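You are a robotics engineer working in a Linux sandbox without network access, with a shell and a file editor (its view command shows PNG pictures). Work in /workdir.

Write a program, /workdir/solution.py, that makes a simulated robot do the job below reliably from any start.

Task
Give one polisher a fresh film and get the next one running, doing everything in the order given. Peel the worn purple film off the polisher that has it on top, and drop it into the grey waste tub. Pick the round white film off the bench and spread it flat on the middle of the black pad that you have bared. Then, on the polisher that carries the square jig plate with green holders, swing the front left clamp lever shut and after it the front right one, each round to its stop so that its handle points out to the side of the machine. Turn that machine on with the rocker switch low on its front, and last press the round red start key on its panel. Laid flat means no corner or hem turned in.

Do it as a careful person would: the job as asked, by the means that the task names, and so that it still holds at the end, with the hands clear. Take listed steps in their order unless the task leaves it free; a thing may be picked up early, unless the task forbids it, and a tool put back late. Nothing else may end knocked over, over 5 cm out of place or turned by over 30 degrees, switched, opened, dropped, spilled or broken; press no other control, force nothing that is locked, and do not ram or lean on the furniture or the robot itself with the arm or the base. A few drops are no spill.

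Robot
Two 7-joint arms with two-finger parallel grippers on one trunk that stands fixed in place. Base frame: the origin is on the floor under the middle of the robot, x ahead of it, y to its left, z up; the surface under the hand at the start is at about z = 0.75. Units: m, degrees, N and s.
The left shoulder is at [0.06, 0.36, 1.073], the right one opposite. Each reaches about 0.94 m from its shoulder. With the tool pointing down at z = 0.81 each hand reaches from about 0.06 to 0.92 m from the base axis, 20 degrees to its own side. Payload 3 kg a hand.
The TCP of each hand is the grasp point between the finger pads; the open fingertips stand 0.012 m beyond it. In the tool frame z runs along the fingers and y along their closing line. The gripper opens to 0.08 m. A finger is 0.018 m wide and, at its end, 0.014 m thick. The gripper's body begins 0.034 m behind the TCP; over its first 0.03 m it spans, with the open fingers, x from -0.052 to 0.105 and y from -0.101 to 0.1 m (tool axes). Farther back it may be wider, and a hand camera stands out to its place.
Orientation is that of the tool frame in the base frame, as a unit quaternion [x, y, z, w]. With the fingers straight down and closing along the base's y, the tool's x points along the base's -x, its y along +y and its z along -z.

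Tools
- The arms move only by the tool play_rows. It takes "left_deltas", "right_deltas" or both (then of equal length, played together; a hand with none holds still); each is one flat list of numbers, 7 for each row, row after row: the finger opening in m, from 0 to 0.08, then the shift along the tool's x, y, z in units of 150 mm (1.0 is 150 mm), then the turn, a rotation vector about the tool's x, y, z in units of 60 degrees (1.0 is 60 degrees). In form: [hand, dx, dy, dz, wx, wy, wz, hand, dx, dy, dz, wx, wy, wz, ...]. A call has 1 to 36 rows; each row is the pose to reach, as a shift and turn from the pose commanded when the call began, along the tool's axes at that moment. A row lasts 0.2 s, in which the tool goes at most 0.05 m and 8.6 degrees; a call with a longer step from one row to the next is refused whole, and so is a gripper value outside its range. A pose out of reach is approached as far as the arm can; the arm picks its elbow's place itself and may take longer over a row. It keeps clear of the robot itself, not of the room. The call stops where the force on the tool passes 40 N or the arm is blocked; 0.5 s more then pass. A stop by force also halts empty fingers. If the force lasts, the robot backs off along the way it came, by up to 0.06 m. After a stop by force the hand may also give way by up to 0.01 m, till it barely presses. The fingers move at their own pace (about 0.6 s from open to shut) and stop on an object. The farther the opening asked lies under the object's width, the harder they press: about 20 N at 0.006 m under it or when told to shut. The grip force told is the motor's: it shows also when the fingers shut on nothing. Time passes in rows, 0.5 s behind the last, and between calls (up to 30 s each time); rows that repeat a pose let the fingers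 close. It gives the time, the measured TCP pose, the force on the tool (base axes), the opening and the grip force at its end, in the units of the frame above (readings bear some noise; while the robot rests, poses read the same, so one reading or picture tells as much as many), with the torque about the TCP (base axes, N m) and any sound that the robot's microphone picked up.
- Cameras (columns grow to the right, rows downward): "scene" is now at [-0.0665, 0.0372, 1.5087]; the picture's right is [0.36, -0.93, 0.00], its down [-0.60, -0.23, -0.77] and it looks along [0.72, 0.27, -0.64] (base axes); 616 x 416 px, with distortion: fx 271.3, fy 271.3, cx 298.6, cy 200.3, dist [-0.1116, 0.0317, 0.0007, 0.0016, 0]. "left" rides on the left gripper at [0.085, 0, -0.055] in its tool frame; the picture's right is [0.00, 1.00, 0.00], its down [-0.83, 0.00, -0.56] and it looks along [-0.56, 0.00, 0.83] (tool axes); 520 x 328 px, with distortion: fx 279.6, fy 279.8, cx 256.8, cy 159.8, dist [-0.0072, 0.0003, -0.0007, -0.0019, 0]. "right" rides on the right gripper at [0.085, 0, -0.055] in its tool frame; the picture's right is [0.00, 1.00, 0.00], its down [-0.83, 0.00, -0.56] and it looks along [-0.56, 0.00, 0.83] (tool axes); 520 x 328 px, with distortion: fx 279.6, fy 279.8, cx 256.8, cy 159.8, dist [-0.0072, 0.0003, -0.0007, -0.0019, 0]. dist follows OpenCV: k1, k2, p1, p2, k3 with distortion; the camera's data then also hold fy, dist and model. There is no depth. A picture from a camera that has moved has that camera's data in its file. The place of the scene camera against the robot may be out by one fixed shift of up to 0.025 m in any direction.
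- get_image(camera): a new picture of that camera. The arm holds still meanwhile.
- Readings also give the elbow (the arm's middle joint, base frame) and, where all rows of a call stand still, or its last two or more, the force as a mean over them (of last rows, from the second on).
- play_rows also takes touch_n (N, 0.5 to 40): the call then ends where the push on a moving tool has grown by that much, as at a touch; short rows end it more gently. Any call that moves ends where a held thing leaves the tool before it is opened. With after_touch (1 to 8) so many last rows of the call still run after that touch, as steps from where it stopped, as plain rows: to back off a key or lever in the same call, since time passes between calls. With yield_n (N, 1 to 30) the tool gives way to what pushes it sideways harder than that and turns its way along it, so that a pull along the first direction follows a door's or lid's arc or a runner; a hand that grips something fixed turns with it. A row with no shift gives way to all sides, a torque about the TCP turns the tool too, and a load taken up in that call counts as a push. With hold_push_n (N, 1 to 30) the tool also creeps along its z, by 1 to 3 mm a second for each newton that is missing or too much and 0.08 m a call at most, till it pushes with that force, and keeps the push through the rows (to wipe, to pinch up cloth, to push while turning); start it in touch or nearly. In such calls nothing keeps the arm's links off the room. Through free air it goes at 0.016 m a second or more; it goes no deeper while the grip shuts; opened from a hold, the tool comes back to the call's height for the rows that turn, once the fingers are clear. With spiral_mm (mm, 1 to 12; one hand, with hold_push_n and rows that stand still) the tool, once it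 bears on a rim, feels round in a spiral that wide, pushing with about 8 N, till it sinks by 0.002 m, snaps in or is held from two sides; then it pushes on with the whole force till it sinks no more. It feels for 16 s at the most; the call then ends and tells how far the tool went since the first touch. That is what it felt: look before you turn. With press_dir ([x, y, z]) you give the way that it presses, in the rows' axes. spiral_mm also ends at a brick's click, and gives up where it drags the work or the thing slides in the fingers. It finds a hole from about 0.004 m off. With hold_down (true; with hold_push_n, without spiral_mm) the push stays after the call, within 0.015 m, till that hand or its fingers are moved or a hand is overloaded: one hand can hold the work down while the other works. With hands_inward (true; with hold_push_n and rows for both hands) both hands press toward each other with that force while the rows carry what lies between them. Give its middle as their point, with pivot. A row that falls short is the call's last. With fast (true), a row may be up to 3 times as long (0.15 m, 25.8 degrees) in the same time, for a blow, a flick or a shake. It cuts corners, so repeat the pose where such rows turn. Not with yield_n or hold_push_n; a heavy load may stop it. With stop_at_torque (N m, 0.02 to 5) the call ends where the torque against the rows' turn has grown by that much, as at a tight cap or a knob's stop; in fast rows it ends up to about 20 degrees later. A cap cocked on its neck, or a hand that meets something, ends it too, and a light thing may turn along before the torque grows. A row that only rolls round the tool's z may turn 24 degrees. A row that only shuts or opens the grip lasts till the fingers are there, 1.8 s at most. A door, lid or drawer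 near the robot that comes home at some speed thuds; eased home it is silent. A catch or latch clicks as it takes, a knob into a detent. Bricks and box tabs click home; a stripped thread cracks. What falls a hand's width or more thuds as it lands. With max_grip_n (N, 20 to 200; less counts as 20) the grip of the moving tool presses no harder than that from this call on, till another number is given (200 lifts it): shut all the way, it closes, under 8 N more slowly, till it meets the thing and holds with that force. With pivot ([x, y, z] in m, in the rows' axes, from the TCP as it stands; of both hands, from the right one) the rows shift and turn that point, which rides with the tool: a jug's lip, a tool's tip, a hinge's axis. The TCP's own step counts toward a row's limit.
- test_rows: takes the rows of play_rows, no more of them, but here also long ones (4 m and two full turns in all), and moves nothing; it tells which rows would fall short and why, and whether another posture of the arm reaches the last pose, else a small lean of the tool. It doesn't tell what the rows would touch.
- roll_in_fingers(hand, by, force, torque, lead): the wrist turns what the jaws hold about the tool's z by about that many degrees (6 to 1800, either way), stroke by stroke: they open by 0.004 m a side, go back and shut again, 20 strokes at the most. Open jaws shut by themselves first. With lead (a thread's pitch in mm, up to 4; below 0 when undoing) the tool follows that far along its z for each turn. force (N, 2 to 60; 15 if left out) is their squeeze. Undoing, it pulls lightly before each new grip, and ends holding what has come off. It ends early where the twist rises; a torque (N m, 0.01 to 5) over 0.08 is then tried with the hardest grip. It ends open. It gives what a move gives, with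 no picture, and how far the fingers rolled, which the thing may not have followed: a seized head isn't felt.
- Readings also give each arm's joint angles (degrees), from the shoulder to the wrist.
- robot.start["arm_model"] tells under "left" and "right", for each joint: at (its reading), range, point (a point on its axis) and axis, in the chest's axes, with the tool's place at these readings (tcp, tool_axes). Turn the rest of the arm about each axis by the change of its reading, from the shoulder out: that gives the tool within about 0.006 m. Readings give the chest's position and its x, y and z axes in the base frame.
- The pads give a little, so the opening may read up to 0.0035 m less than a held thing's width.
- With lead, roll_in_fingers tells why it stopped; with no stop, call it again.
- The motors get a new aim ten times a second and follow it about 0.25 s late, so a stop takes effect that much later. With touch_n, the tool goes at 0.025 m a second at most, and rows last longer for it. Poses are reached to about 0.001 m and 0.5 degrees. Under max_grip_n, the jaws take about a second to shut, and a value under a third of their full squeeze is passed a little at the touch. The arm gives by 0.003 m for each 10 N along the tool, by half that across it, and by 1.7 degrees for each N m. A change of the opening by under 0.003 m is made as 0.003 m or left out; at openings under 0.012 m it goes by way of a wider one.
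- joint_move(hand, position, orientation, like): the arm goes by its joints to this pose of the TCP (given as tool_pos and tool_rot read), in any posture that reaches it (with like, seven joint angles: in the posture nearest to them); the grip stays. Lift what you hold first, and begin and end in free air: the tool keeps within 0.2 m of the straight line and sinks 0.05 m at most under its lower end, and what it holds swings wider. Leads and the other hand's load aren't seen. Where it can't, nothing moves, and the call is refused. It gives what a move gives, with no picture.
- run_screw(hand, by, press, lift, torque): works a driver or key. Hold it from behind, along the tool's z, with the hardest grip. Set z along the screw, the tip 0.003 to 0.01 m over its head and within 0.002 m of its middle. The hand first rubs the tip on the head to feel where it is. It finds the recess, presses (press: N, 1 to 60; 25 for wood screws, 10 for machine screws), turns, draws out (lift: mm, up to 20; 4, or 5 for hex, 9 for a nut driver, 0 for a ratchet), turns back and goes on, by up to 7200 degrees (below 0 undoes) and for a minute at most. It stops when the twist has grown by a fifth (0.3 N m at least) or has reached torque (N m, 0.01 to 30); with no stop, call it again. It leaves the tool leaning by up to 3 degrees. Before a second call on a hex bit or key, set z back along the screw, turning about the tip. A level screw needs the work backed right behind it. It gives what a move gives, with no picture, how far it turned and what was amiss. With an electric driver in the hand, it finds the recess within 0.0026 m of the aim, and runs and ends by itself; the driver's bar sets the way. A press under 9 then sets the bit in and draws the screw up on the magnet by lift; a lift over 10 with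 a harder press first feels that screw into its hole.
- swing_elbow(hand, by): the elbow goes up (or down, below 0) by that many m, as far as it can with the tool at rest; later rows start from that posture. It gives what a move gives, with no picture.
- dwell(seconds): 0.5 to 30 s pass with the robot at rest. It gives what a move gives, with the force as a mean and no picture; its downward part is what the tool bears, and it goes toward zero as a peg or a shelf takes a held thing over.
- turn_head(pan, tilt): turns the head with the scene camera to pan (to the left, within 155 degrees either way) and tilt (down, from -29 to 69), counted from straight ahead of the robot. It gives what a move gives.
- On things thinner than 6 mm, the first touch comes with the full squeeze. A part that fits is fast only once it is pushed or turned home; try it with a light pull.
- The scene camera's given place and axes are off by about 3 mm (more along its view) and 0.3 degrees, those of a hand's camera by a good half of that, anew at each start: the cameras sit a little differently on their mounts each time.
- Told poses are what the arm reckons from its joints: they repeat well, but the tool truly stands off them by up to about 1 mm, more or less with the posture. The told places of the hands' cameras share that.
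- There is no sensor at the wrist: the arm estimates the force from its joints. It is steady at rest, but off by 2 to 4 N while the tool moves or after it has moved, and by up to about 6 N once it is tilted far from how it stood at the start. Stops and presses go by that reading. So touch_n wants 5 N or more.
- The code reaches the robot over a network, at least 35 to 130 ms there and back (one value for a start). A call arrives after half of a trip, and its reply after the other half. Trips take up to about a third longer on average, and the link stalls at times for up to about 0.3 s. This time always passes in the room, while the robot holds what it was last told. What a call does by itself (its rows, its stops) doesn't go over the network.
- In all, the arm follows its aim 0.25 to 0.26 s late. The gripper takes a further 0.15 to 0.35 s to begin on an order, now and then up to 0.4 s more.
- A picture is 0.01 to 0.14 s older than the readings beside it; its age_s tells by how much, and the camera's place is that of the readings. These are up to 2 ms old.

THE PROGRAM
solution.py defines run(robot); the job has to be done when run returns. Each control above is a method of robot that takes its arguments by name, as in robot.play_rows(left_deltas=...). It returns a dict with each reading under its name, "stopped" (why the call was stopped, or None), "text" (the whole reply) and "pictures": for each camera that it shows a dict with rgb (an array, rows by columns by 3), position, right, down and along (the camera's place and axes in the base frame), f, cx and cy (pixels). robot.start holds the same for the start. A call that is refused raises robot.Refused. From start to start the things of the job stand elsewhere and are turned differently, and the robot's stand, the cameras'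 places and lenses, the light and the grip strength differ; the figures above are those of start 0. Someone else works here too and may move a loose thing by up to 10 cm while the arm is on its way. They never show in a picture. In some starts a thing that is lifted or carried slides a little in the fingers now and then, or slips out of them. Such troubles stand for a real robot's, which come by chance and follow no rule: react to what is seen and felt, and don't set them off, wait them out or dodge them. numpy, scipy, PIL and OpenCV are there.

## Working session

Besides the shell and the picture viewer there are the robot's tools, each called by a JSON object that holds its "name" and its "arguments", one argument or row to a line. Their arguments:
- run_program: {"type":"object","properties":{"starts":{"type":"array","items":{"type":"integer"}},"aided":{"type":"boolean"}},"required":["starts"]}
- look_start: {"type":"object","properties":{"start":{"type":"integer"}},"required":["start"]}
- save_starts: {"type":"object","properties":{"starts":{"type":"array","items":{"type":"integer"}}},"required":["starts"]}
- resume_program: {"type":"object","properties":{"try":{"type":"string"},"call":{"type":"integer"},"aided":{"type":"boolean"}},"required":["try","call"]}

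Start 0 reads:
clock: 0.0
left_tool_pos: [0.5856, 0.3539, 1.2779]
left_tool_rot: [0.0, 1.0, 0.0, 0.0]
left_ft_force: [0.0, 0.0, 0.0]
left_ft_torque: [0.0, 0.0, 0.0]
left_finger_gap: 0.08
left_gripper_force: 0.1
left_joint angles: [1.4, -4.9, -0.7, 93.8, 0.0, 91.1, 0.7]
left_elbow: [0.1151, 0.3599, 1.395]
right_tool_pos: [0.5123, -0.1353, 1.3405]
right_tool_rot: [0.0, 1.0, 0.0, 0.0]
right_ft_force: [0.0, 0.0, 0.0]
right_ft_torque: [0.0, 0.0, 0.0]
right_finger_gap: 0.08
right_gripper_force: 0.0
right_joint angles: [21.0, -4.9, 5.0, 84.2, 0.4, 100.7, 26.1]
right_elbow: [0.109, -0.334, 1.3951]
chest position: [-0.0001, -0.0001, 1.073]
chest axes: [[1.0, -0.0002, 0.0], [0.0002, 1.0, 0.0], [0.0, 0.0, 1.0]]
head pan, tilt: [20.8, 39.8]
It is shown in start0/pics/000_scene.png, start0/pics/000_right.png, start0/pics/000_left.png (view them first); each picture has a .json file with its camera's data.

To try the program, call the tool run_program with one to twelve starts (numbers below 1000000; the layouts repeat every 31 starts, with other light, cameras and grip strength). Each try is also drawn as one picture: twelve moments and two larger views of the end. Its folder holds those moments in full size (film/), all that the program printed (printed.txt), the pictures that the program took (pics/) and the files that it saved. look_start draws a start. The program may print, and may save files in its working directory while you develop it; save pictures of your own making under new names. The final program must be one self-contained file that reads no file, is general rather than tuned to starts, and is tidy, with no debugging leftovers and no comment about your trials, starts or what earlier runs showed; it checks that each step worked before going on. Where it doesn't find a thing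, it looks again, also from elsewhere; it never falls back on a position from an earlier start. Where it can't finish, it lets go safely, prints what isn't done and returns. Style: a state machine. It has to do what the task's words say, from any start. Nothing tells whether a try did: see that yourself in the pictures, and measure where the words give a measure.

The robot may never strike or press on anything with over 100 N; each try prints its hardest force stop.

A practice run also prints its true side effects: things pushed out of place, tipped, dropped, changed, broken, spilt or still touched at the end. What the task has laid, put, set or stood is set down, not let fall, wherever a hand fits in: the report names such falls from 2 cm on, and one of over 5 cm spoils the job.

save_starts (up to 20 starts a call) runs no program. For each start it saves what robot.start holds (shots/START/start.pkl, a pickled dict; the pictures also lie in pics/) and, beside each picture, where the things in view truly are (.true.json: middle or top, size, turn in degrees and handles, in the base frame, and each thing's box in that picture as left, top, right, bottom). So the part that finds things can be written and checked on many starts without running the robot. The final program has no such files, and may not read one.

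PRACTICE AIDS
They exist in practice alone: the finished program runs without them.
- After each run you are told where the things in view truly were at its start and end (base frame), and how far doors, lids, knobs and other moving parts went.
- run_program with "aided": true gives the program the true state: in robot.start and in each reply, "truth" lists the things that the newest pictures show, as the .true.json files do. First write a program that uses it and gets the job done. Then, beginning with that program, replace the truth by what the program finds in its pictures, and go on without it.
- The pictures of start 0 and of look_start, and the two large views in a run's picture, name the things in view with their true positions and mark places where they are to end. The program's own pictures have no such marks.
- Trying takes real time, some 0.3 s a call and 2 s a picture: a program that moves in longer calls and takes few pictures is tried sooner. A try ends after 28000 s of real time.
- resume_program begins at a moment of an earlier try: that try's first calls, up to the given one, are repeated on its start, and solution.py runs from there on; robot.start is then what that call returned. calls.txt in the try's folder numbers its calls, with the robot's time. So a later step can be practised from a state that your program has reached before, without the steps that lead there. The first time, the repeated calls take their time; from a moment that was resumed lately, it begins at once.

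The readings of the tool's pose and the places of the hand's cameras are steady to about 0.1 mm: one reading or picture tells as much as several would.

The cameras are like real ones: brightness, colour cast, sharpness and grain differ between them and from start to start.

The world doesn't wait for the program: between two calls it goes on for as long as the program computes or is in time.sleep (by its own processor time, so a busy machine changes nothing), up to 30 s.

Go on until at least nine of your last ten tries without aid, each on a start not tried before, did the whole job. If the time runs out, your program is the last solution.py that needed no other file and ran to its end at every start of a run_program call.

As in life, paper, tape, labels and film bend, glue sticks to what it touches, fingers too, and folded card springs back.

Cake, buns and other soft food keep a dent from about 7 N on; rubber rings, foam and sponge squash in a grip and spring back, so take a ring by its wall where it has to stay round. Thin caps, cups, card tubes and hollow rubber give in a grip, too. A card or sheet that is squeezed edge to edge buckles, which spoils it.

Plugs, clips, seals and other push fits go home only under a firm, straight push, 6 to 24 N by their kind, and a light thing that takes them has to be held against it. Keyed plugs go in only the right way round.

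```bash
cd /workdir; ls -laR . | head -50; cat start0/pics/*.json; nproc; free -g; python3 -c "import cv2, numpy, scipy; print(cv2.__version__, numpy.__version__, scipy.__version__)"
```

```text
.:
total 16
drwxr-xr-x  4 agent agent 4096 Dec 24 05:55 .
drwxr-xr-x 22 root  root  4096 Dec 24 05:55 ..
drwxr-xr-x  2 agent agent 4096 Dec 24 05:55 pics
drwxr-xr-x  3 agent agent 4096 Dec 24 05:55 start0

./pics:
total 8
drwxr-xr-x 2 agent agent 4096 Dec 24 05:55 .
drwxr-xr-x 4 agent agent 4096 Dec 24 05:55 ..

./start0:
total 12
drwxr-xr-x 3 agent agent 4096 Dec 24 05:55 .
drwxr-xr-x 4 agent agent 4096 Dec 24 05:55 ..
drwxr-xr-x 2 agent agent 4096 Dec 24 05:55 pics

./start0/pics:
total 900
drwxr-xr-x 2 agent agent   4096 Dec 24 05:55 .
drwxr-xr-x 3 agent agent   4096 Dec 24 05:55 ..
-rw-r--r-- 1 agent agent    275 Jan  1  1970 000_left.json
-rw-r--r-- 1 agent agent 265977 Jan  1  1970 000_left.png
-rw-r--r-- 1 agent agent    276 Jan  1  1970 000_right.json
-rw-r--r-- 1 agent agent 237642 Jan  1  1970 000_right.png
-rw-r--r-- 1 agent agent    276 Jan  1  1970 000_scene.json
-rw-r--r-- 1 agent agent 391786 Jan  1  1970 000_scene.png
{"position": [0.501, 0.3546, 1.3327], "right": [-0.0015, 1.0, -0.0007], "down": [0.8274, 0.0016, 0.5617], "along": [0.5617, 0.0002, -0.8274], "f": 279.6, "cx": 256.8, "cy": 159.8, "fy": 279.8, "dist": [-0.0072, 0.0003, -0.0007, -0.0019, 0], "model": "radial", "age_s": 0.039}{"position": [0.427, -0.1353, 1.3951], "right": [-0.0014, 1.0, -0.0002], "down": [0.8275, 0.0012, 0.5615], "along": [0.5615, 0.0006, -0.8275], "f": 279.6, "cx": 256.8, "cy": 159.8, "fy": 279.8, "dist": [-0.0072, 0.0003, -0.0007, -0.0019, 0], "model": "radial", "age_s": 0.042}{"position": [-0.0665, 0.0372, 1.5087], "right": [0.3557, -0.9346, 0.0], "down": [-0.5976, -0.2275, -0.7688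], "along": [0.7185, 0.2735, -0.6395], "f": 271.3, "cx": 298.6, "cy": 200.3, "fy": 271.3, "dist": [-0.1116, 0.0317, 0.0007, 0.0016, 0], "model": "radial", "age_s": 0.02}2
               total        used        free      shared  buff/cache   available
Mem:               3           0           3           0           0           3
Swap:              0           0           0
4.12.0 2.3.5 1.16.1
```

View /workdir/start0/pics/000_scene.png

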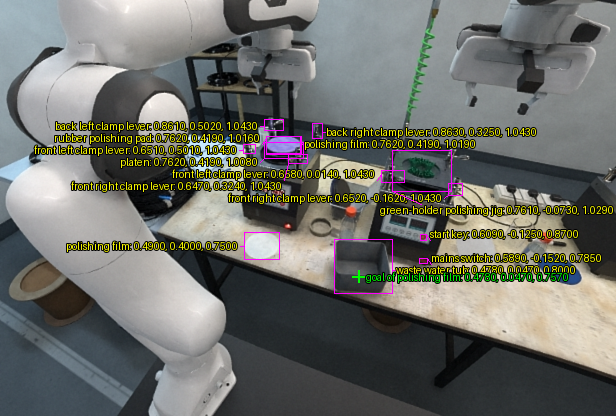

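View /workdir/start0/pics/000_right.png

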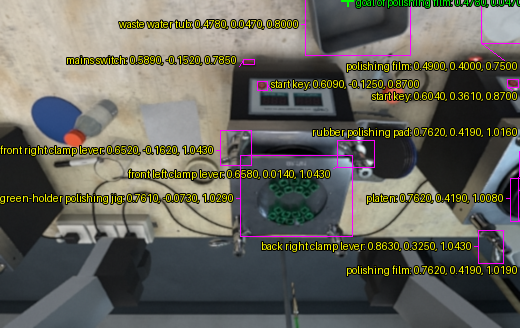

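View /workdir/start0/pics/000_left.png

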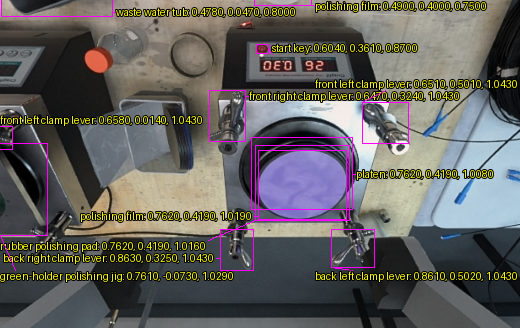

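{"name": "save_starts", "arguments": {
  "starts": [0,1,2,3,4,5,6,7,8,9,10,11,12,13,14,15,16,17,18,19]
}}

```text
shots/0: start.pkl, pics/000_scene.true.json, pics/000_right.true.json, pics/000_left.true.json
shots/1: start.pkl, pics/000_scene.true.json, pics/000_right.true.json, pics/000_left.true.json
shots/2: start.pkl, pics/000_scene.true.json, pics/000_right.true.json, pics/000_left.true.json
shots/3: start.pkl, pics/000_scene.true.json, pics/000_right.true.json, pics/000_left.true.json
shots/4: start.pkl, pics/000_scene.true.json, pics/000_right.true.json, pics/000_left.true.json
shots/5: start.pkl, pics/000_scene.true.json, pics/000_right.true.json, pics/000_left.true.json
shots/6: start.pkl, pics/000_scene.true.json, pics/000_right.true.json, pics/000_left.true.json
shots/7: start.pkl, pics/000_scene.true.json, pics/000_right.true.json, pics/000_left.true.json
shots/8: start.pkl, pics/000_scene.true.json, pics/000_right.true.json, pics/000_left.true.json
shots/9: start.pkl, pics/000_scene.true.json, pics/000_right.true.json, pics/000_left.true.json
shots/10: start.pkl, pics/000_scene.true.json, pics/000_right.true.json, pics/000_left.true.json
shots/11: start.pkl, pics/000_scene.true.json, pics/000_right.true.json, pics/000_left.true.json
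shots/12: start.pkl, pics/000_scene.true.json, pics/000_right.true.json, pics/000_left.true.json
shots/13: start.pkl, pics/000_scene.true.json, pics/000_right.true.json, pics/000_left.true.json
shots/14: start.pkl, pics/000_scene.true.json, pics/000_right.true.json, pics/000_left.true.json
shots/15: start.pkl, pics/000_scene.true.json, pics/000_right.true.json, pics/000_left.true.json
shots/16: start.pkl, pics/000_scene.true.json, pics/000_right.true.json, pics/000_left.true.json
shots/17: start.pkl, pics/000_scene.true.json, pics/000_right.true.json, pics/000_left.true.json
shots/18: start.pkl, pics/000_scene.true.json, pics/000_right.true.json, pics/000_left.true.json
shots/19: start.pkl, pics/000_scene.true.json, pics/000_right.true.json, pics/000_left.true.json
```

{"name": "save_starts", "arguments": {
  "starts": [20,21,22,23,24,25,26,27,28,29,30,31,32,33,34,35,36,37,38,39]
}}

```text
shots/20: start.pkl, pics/000_scene.true.json, pics/000_right.true.json, pics/000_left.true.json
shots/21: start.pkl, pics/000_scene.true.json, pics/000_right.true.json, pics/000_left.true.json
shots/22: start.pkl, pics/000_scene.true.json, pics/000_right.true.json, pics/000_left.true.json
shots/23: start.pkl, pics/000_scene.true.json, pics/000_right.true.json, pics/000_left.true.json
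shots/24: start.pkl, pics/000_scene.true.json, pics/000_right.true.json, pics/000_left.true.json
shots/25: start.pkl, pics/000_scene.true.json, pics/000_right.true.json, pics/000_left.true.json
shots/26: start.pkl, pics/000_scene.true.json, pics/000_right.true.json, pics/000_left.true.json
shots/27: start.pkl, pics/000_scene.true.json, pics/000_right.true.json, pics/000_left.true.json
shots/28: start.pkl, pics/000_scene.true.json, pics/000_right.true.json, pics/000_left.true.json
shots/29: start.pkl, pics/000_scene.true.json, pics/000_right.true.json, pics/000_left.true.json
shots/30: start.pkl, pics/000_scene.true.json, pics/000_right.true.json, pics/000_left.true.json
shots/31: start.pkl, pics/000_scene.true.json, pics/000_right.true.json, pics/000_left.true.json
shots/32: start.pkl, pics/000_scene.true.json, pics/000_right.true.json, pics/000_left.true.json
shots/33: start.pkl, pics/000_scene.true.json, pics/000_right.true.json, pics/000_left.true.json
shots/34: start.pkl, pics/000_scene.true.json, pics/000_right.true.json, pics/000_left.true.json
shots/35: start.pkl, pics/000_scene.true.json, pics/000_right.true.json, pics/000_left.true.json
shots/36: start.pkl, pics/000_scene.true.json, pics/000_right.true.json, pics/000_left.true.json
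shots/37: start.pkl, pics/000_scene.true.json, pics/000_right.true.json, pics/000_left.true.json
shots/38: start.pkl, pics/000_scene.true.json, pics/000_right.true.json, pics/000_left.true.json
shots/39: start.pkl, pics/000_scene.true.json, pics/000_right.true.json, pics/000_left.true.json
```

```bash
cd /workdir; ls -R shots/0; for f in shots/0/pics/*.true.json; do echo $f; cat $f; echo; done; python3 -c "
import pickle
s=pickle.load(open('shots/0/start.pkl','rb'))
for k,v in s.items():
    if k=='pictures':
        for c,p in v.items(): print(c,{a:(b if a!='rgb' else b.shape) for a,b in p.items()})
    else: print(k,':',v)
"
```

```text
shots/0:
pics
start.pkl

shots/0/pics:
000_left.json
000_left.png
000_left.true.json
000_right.json
000_right.png
000_right.true.json
000_scene.json
000_scene.png
000_scene.true.json
shots/0/pics/000_left.true.json
{"time_s": 0.0, "things": [{"name": "polishing film", "centre": [0.762, 0.419, 1.019], "corners": [[0.823, 0.435, 1.019], [0.746, 0.48, 1.019], [0.701, 0.402, 1.019], [0.778, 0.358, 1.019]], "top_z": 1.019, "own_corners": [[0.717, 0.464, 1.019], [0.717, 0.374, 1.019], [0.807, 0.374, 1.019], [0.807, 0.464, 1.019]], "lies_open": 1.0, "box": [258, 150, 346, 219]}, {"name": "waste water tub", "centre": [0.478, 0.047, 0.8], "size": [0.16, 0.13, 0.1], "yaw": 105.0, "tilt": 0, "foot_top_z": [0.75, 0.85], "box": [1, -12, 112, 16]}, {"name": "polishing film", "centre": [0.49, 0.4, 0.75], "corners": [[0.551, 0.383, 0.75], [0.507, 0.461, 0.75], [0.429, 0.416, 0.75], [0.474, 0.339, 0.75]], "top_z": 0.75, "own_corners": [[0.445, 0.445, 0.75], [0.445, 0.355, 0.75], [0.535, 0.355, 0.75], [0.535, 0.445, 0.75]], "lies_open": 1.0, "box": [254, -12, 311, 5]}, {"name": "first polisher pad seat", "top": [0.762, 0.419, 1.019], "size": [0.136, 0.136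], "yaw": -90.0}, {"name": "front left clamp lever", "centre": [0.658, 0.014, 1.043], "handles": [[0.637, -0.007, 1.051]], "moves": "turns", "axis": [0.0, 0.0, 1.0], "pivot": [0.668, 0.023, 1.03], "now": 115.0, "shut_open": [0.0, 115.0], "box": [-17, 126, 12, 149]}, {"name": "front right clamp lever", "centre": [0.652, -0.162, 1.043], "handles": [[0.625, -0.152, 1.051]], "moves": "turns", "axis": [0.0, 0.0, -1.0], "pivot": [0.666, -0.165, 1.03], "now": 115.0, "shut_open": [0.0, 115.0]}, {"name": "mains switch", "centre": [0.589, -0.152, 0.785], "handles": [[0.585, -0.152, 0.785]], "moves": "turns", "axis": [0.0, 0.0, 1.0], "pivot": [0.589, -0.152, 0.785], "now": -12.0, "shut_open": [-12.0, 12.0]}, {"name": "start key", "centre": [0.609, -0.125, 0.87], "handles": [[0.608, -0.125, 0.87]], "moves": "slides", "axis": [0.91, -0.01, -0.43], "now": -0.0, "shut_open": [0.0, 0.001]}, {"name": "front right clamp lever", "centre": [0.647, 0.324, 1.043], "handles": [[0.619, 0.332, 1.051]], "moves": "turns", "axis": [0.0, 0.0, -1.0], "pivot": [0.661, 0.322, 1.03], "now": 112.0, "shut_open": [0.0, 115.0], "box": [209, 90, 245, 141]}, {"name": "front left clamp lever", "centre": [0.651, 0.501, 1.043], "handles": [[0.631, 0.48, 1.051]], "moves": "turns", "axis": [0.0, 0.0, 1.0], "pivot": [0.661, 0.51, 1.03], "now": 115.0, "shut_open": [0.0, 115.0], "box": [362, 102, 408, 143]}, {"name": "rubber polishing pad", "centre": [0.762, 0.419, 1.016], "size": [0.135, 0.135, 0.005], "yaw": -90.0, "tilt": 0, "foot_top_z": [1.014, 1.019], "box": [255, 145, 349, 220]}, {"name": "platen", "centre": [0.762, 0.419, 1.008], "moves": "turns", "axis": [0.0, 0.0, 1.0], "pivot": [0.762, 0.419, 0.986], "now": -0.0, "shut_open": [0.0, 360.0], "box": [251, 137, 352, 209]}, {"name": "back right clamp lever", "centre":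 [0.863, 0.325, 1.043], "handles": [[0.889, 0.336, 1.051]], "moves": "turns", "axis": [0.0, 0.0, 1.0], "pivot": [0.849, 0.322, 1.03], "now": 115.0, "shut_open": [0.0, 115.0], "box": [220, 229, 253, 270]}, {"name": "back left clamp lever", "centre": [0.861, 0.502, 1.043], "handles": [[0.883, 0.484, 1.051]], "moves": "turns", "axis": [0.0, 0.0, -1.0], "pivot": [0.849, 0.51, 1.03], "now": 115.0, "shut_open": [0.0, 115.0], "box": [331, 229, 374, 267]}, {"name": "green-holder polishing jig", "centre": [0.761, -0.073, 1.029], "size": [0.18, 0.18, 0.017], "yaw": -91.0, "tilt": 0, "foot_top_z": [1.021, 1.038], "box": [-17, 143, 47, 235]}, {"name": "start key", "centre": [0.604, 0.361, 0.87], "handles": [[0.603, 0.361, 0.87]], "moves": "slides", "axis": [0.91, 0.0, -0.43], "now": -0.0, "shut_open": [0.0, 0.001], "box": [256, 44, 268, 53]}]}
shots/0/pics/000_right.true.json
{"time_s": 0.0, "things": [{"name": "polishing film", "centre": [0.762, 0.419, 1.019], "corners": [[0.823, 0.435, 1.019], [0.746, 0.48, 1.019], [0.701, 0.402, 1.019], [0.778, 0.358, 1.019]], "top_z": 1.019, "own_corners": [[0.717, 0.464, 1.019], [0.717, 0.374, 1.019], [0.807, 0.374, 1.019], [0.807, 0.464, 1.019]], "lies_open": 1.0, "box": [522, 196, 527, 217]}, {"name": "waste water tub", "centre": [0.478, 0.047, 0.8], "size": [0.16, 0.13, 0.1], "yaw": 105.0, "tilt": 0, "foot_top_z": [0.75, 0.85], "box": [305, -12, 410, 55]}, {"name": "polishing film", "centre": [0.49, 0.4, 0.75], "corners": [[0.551, 0.383, 0.75], [0.507, 0.461, 0.75], [0.429, 0.416, 0.75], [0.474, 0.339, 0.75]], "top_z": 0.75, "own_corners": [[0.445, 0.445, 0.75], [0.445, 0.355, 0.75], [0.535, 0.355, 0.75], [0.535, 0.445, 0.75]], "lies_open": 1.0, "box": [481, -11, 527, 43]}, {"name": "first polisher pad seat", "top": [0.762, 0.419, 1.019], "size":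 [0.136, 0.136], "yaw": -90.0}, {"name": "front left clamp lever", "centre": [0.658, 0.014, 1.043], "handles": [[0.637, -0.007, 1.051]], "moves": "turns", "axis": [0.0, 0.0, 1.0], "pivot": [0.668, 0.023, 1.03], "now": 115.0, "shut_open": [0.0, 115.0], "box": [337, 140, 374, 167]}, {"name": "front right clamp lever", "centre": [0.652, -0.162, 1.043], "handles": [[0.625, -0.152, 1.051]], "moves": "turns", "axis": [0.0, 0.0, -1.0], "pivot": [0.666, -0.165, 1.03], "now": 115.0, "shut_open": [0.0, 115.0], "box": [220, 130, 251, 165]}, {"name": "mains switch", "centre": [0.589, -0.152, 0.785], "handles": [[0.585, -0.152, 0.785]], "moves": "turns", "axis": [0.0, 0.0, 1.0], "pivot": [0.589, -0.152, 0.785], "now": -12.0, "shut_open": [-12.0, 12.0], "box": [243, 59, 254, 64]}, {"name": "start key", "centre": [0.609, -0.125, 0.87], "handles": [[0.608, -0.125, 0.87]], "moves": "slides", "axis": [0.91, -0.01, -0.43], "now": -0.0, "shut_open": [0.0, 0.001], "box": [257, 81, 267, 90]}, {"name": "front right clamp lever", "centre": [0.647, 0.324, 1.043], "handles": [[0.619, 0.332, 1.051]], "moves": "turns", "axis": [0.0, 0.0, -1.0], "pivot": [0.661, 0.322, 1.03], "now": 112.0, "shut_open": [0.0, 115.0]}, {"name": "front left clamp lever", "centre": [0.651, 0.501, 1.043], "handles": [[0.631, 0.48, 1.051]], "moves": "turns", "axis": [0.0, 0.0, 1.0], "pivot": [0.661, 0.51, 1.03], "now": 115.0, "shut_open": [0.0, 115.0]}, {"name": "rubber polishing pad", "centre": [0.762, 0.419, 1.016], "size": [0.135, 0.135, 0.005], "yaw": -90.0, "tilt": 0, "foot_top_z": [1.014, 1.019], "box": [518, 190, 527, 220]}, {"name": "platen", "centre": [0.762, 0.419, 1.008], "moves": "turns", "axis": [0.0, 0.0, 1.0], "pivot": [0.762, 0.419, 0.986], "now": -0.0, "shut_open": [0.0, 360.0], "box": [510, 178, 527, 221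]}, {"name": "back right clamp lever", "centre": [0.863, 0.325, 1.043], "handles": [[0.889, 0.336, 1.051]], "moves": "turns", "axis": [0.0, 0.0, 1.0], "pivot": [0.849, 0.322, 1.03], "now": 115.0, "shut_open": [0.0, 115.0], "box": [478, 230, 503, 263]}, {"name": "back left clamp lever", "centre": [0.861, 0.502, 1.043], "handles": [[0.883, 0.484, 1.051]], "moves": "turns", "axis": [0.0, 0.0, -1.0], "pivot": [0.849, 0.51, 1.03], "now": 115.0, "shut_open": [0.0, 115.0]}, {"name": "green-holder polishing jig", "centre": [0.761, -0.073, 1.029], "size": [0.18, 0.18, 0.017], "yaw": -91.0, "tilt": 0, "foot_top_z": [1.021, 1.038], "box": [240, 155, 352, 236]}, {"name": "start key", "centre": [0.604, 0.361, 0.87], "handles": [[0.603, 0.361, 0.87]], "moves": "slides", "axis": [0.91, 0.0, -0.43], "now": -0.0, "shut_open": [0.0, 0.001], "box": [507, 79, 518, 87]}]}
shots/0/pics/000_scene.true.json
{"time_s": 0.0, "things": [{"name": "polishing film", "centre": [0.762, 0.419, 1.019], "corners": [[0.823, 0.435, 1.019], [0.746, 0.48, 1.019], [0.701, 0.402, 1.019], [0.778, 0.358, 1.019]], "top_z": 1.019, "own_corners": [[0.717, 0.464, 1.019], [0.717, 0.374, 1.019], [0.807, 0.374, 1.019], [0.807, 0.464, 1.019]], "lies_open": 1.0, "box": [266, 136, 300, 153]}, {"name": "waste water tub", "centre": [0.478, 0.047, 0.8], "size": [0.16, 0.13, 0.1], "yaw": 105.0, "tilt": 0, "foot_top_z": [0.75, 0.85], "box": [334, 239, 392, 293]}, {"name": "polishing film", "centre": [0.49, 0.4, 0.75], "corners": [[0.551, 0.383, 0.75], [0.507, 0.461, 0.75], [0.429, 0.416, 0.75], [0.474, 0.339, 0.75]], "top_z": 0.75, "own_corners": [[0.445, 0.445, 0.75], [0.445, 0.355, 0.75], [0.535, 0.355, 0.75], [0.535, 0.445, 0.75]], "lies_open": 1.0, "box": [244, 232, 279, 259]}, {"name": "first polisher pad seat", "top": [0.762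, 0.419, 1.019], "size": [0.136, 0.136], "yaw": -90.0}, {"name": "front left clamp lever", "centre": [0.658, 0.014, 1.043], "handles": [[0.637, -0.007, 1.051]], "moves": "turns", "axis": [0.0, 0.0, 1.0], "pivot": [0.668, 0.023, 1.03], "now": 115.0, "shut_open": [0.0, 115.0], "box": [381, 170, 404, 182]}, {"name": "front right clamp lever", "centre": [0.652, -0.162, 1.043], "handles": [[0.625, -0.152, 1.051]], "moves": "turns", "axis": [0.0, 0.0, -1.0], "pivot": [0.666, -0.165, 1.03], "now": 115.0, "shut_open": [0.0, 115.0], "box": [448, 183, 462, 195]}, {"name": "mains switch", "centre": [0.589, -0.152, 0.785], "handles": [[0.585, -0.152, 0.785]], "moves": "turns", "axis": [0.0, 0.0, 1.0], "pivot": [0.589, -0.152, 0.785], "now": -12.0, "shut_open": [-12.0, 12.0], "box": [419, 258, 427, 263]}, {"name": "start key", "centre": [0.609, -0.125, 0.87], "handles": [[0.608, -0.125, 0.87]], "moves": "slides", "axis": [0.91, -0.01, -0.43], "now": -0.0, "shut_open": [0.0, 0.001], "box": [420, 234, 426, 240]}, {"name": "front right clamp lever", "centre": [0.647, 0.324, 1.043], "handles": [[0.619, 0.332, 1.051]], "moves": "turns", "axis": [0.0, 0.0, -1.0], "pivot": [0.661, 0.322, 1.03], "now": 112.0, "shut_open": [0.0, 115.0], "box": [288, 154, 307, 163]}, {"name": "front left clamp lever", "centre": [0.651, 0.501, 1.043], "handles": [[0.631, 0.48, 1.051]], "moves": "turns", "axis": [0.0, 0.0, 1.0], "pivot": [0.661, 0.51, 1.03], "now": 115.0, "shut_open": [0.0, 115.0], "box": [243, 144, 255, 153]}, {"name": "rubber polishing pad", "centre": [0.762, 0.419, 1.016], "size": [0.135, 0.135, 0.005], "yaw": -90.0, "tilt": 0, "foot_top_z": [1.014, 1.019], "box": [266, 136, 301, 154]}, {"name": "platen", "centre": [0.762, 0.419, 1.008], "moves": "turns", "axis": [0.0, 0.0, 1.0], "pivot": [0.762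, 0.419, 0.986], "now": -0.0, "shut_open": [0.0, 360.0], "box": [264, 142, 303, 158]}, {"name": "back right clamp lever", "centre": [0.863, 0.325, 1.043], "handles": [[0.889, 0.336, 1.051]], "moves": "turns", "axis": [0.0, 0.0, 1.0], "pivot": [0.849, 0.322, 1.03], "now": 115.0, "shut_open": [0.0, 115.0], "box": [312, 123, 322, 138]}, {"name": "back left clamp lever", "centre": [0.861, 0.502, 1.043], "handles": [[0.883, 0.484, 1.051]], "moves": "turns", "axis": [0.0, 0.0, -1.0], "pivot": [0.849, 0.51, 1.03], "now": 115.0, "shut_open": [0.0, 115.0], "box": [264, 119, 283, 130]}, {"name": "green-holder polishing jig", "centre": [0.761, -0.073, 1.029], "size": [0.18, 0.18, 0.017], "yaw": -91.0, "tilt": 0, "foot_top_z": [1.021, 1.038], "box": [392, 150, 451, 191]}, {"name": "start key", "centre": [0.604, 0.361, 0.87], "handles": [[0.603, 0.361, 0.87]], "moves": "slides", "axis": [0.91, 0.0, -0.43], "now": -0.0, "shut_open": [0.0, 0.001]}]}
stopped : None
text : clock: 0.0
left_tool_pos: [0.5856, 0.3539, 1.2779]
left_tool_rot: [0.0, 1.0, 0.0, 0.0]
left_ft_force: [0.0, 0.0, 0.0]
left_ft_torque: [0.0, 0.0, 0.0]
left_finger_gap: 0.08
left_gripper_force: 0.1
left_joint angles: [1.4, -4.9, -0.7, 93.8, 0.0, 91.1, 0.7]
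left_elbow: [0.1151, 0.3599, 1.395]
right_tool_pos: [0.5123, -0.1353, 1.3405]
right_tool_rot: [0.0, 1.0, 0.0, 0.0]
right_ft_force: [0.0, 0.0, 0.0]
right_ft_torque: [0.0, 0.0, 0.0]
right_finger_gap: 0.08
right_gripper_force: 0.0
right_joint angles: [21.0, -4.9, 5.0, 84.2, 0.4, 100.7, 26.1]
right_elbow: [0.109, -0.334, 1.3951]
chest position: [-0.0001, -0.0001, 1.073]
chest axes: [[1.0, -0.0002, 0.0], [0.0002, 1.0, 0.0], [0.0, 0.0, 1.0]]
head pan, tilt: [20.8, 39.8]
clock : 0.0
left_tool_pos : [0.5856, 0.3539, 1.2779]
left_tool_rot : [0.0, 1.0, 0.0, 0.0]
left_ft_force : [0.0, 0.0, 0.0]
left_ft_torque : [0.0, 0.0, 0.0]
left_finger_gap : 0.08
left_gripper_force : 0.1
left_joint angles : [1.4, -4.9, -0.7, 93.8, 0.0, 91.1, 0.7]
left_elbow : [0.1151, 0.3599, 1.395]
right_tool_pos : [0.5123, -0.1353, 1.3405]
right_tool_rot : [0.0, 1.0, 0.0, 0.0]
right_ft_force : [0.0, 0.0, 0.0]
right_ft_torque : [0.0, 0.0, 0.0]
right_finger_gap : 0.08
right_gripper_force : 0.0
right_joint angles : [21.0, -4.9, 5.0, 84.2, 0.4, 100.7, 26.1]
right_elbow : [0.109, -0.334, 1.3951]
chest position : [-0.0001, -0.0001, 1.073]
chest axes : [[1.0, -0.0002, 0.0], [0.0002, 1.0, 0.0], [0.0, 0.0, 1.0]]
head pan, tilt : [20.8, 39.8]
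scene {'position': array([-0.0665,  0.0372,  1.5087]), 'right': array([ 0.3557, -0.9346,  0.    ]), 'down': array([-0.5976, -0.2275, -0.7688]), 'along': array([ 0.7185,  0.2735, -0.6395]), 'f': 271.3, 'cx': 298.6, 'cy': 200.3, 'fy': 271.3, 'dist': array([-0.1116,  0.0317,  0.0007,  0.0016,  0.    ]), 'model': 'radial', 'age_s': 0.02, 'rgb': (416, 616, 3)}
right {'position': array([ 0.427 , -0.1353,  1.3951]), 'right': array([-1.4e-03,  1.0e+00, -2.0e-04]), 'down': array([0.8275, 0.0012, 0.5615]), 'along': array([ 5.615e-01,  6.000e-04, -8.275e-01]), 'f': 279.6, 'cx': 256.8, 'cy': 159.8, 'fy': 279.8, 'dist': array([-0.0072,  0.0003, -0.0007, -0.0019,  0.    ]), 'model': 'radial', 'age_s': 0.042, 'rgb': (328, 520, 3)}
left {'position': array([0.501 , 0.3546, 1.3327]), 'right': array([-1.5e-03,  1.0e+00, -7.0e-04]), 'down': array([0.8274, 0.0016, 0.5617]), 'along': array([ 5.617e-01,  2.000e-04, -8.274e-01]), 'f': 279.6, 'cx': 256.8, 'cy': 159.8, 'fy': 279.8, 'dist': array([-0.0072,  0.0003, -0.0007, -0.0019,  0.    ]), 'model': 'radial', 'age_s': 0.039, 'rgb': (328, 520, 3)}
arm_model : {'left': {'at': [1.41, -4.91, -0.72, 93.8, -0.05, 91.11, 0.69], 'range': [[-164.0, 164.0], [-99.0, 99.0], [-164.0, 164.0], [6.0, 174.0], [-164.0, 164.0], [-33.0, 179.0], [-209.0, 119.0]], 'point': [[0.06, 0.36, 0.0], [0.06, 0.36, 0.0], [0.0329, 0.3607, 0.3148], [0.1151, 0.3597, 0.3219], [0.4974, 0.3551, 0.4119], [0.4974, 0.3551, 0.4119], [0.5854, 0.354, 0.3049]], 'axis': [[0.0, 0.0, -1.0], [0.0247, 0.9997, 0.0], [0.0856, -0.0021, -0.9963], [0.0121, 0.9999, -0.0011], [-0.9997, 0.0121, -0.0195], [0.0121, 0.9999, -0.0002], [-0.0001, 0.0002, 1.0]], 'slides': [False, False, False, False, False, False, False], 'tcp': [0.5854, 0.354, 0.2049], 'tool_axes': [[-1.0, 0.0, 0.0], [0.0, 1.0, -0.0002], [0.0001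, -0.0002, -1.0]]}, 'right': {'at': [21.0, -4.9, 5.03, 84.16, 0.43, 100.72, 26.13], 'range': [[-164.0, 164.0], [-99.0, 99.0], [-164.0, 164.0], [6.0, 174.0], [-164.0, 164.0], [-33.0, 179.0], [-209.0, 119.0]], 'point': [[0.06, -0.36, 0.0], [0.06, -0.36, 0.0], [0.0348, -0.3697, 0.3148], [0.1086, -0.3336, 0.3219], [0.4334, -0.1738, 0.4743], [0.4334, -0.1738, 0.4743], [0.5124, -0.1351, 0.3673]], 'axis': [[0.0, 0.0, 1.0], [-0.3584, 0.9336, 0.0], [-0.0798, -0.0306, 0.9963], [-0.4386, 0.8986, -0.0075], [0.8824, 0.4323, 0.186], [-0.4399, 0.898, -0.0002], [0.0001, -0.0002, -1.0]], 'slides': [False, False, False, False, False, False, False], 'tcp': [0.5125, -0.1351, 0.2673], 'tool_axes': [[-1.0, 0.0005, -0.0001], [0.0005, 1.0, -0.0002], [0.0001, -0.0002, -1.0]]}}
```

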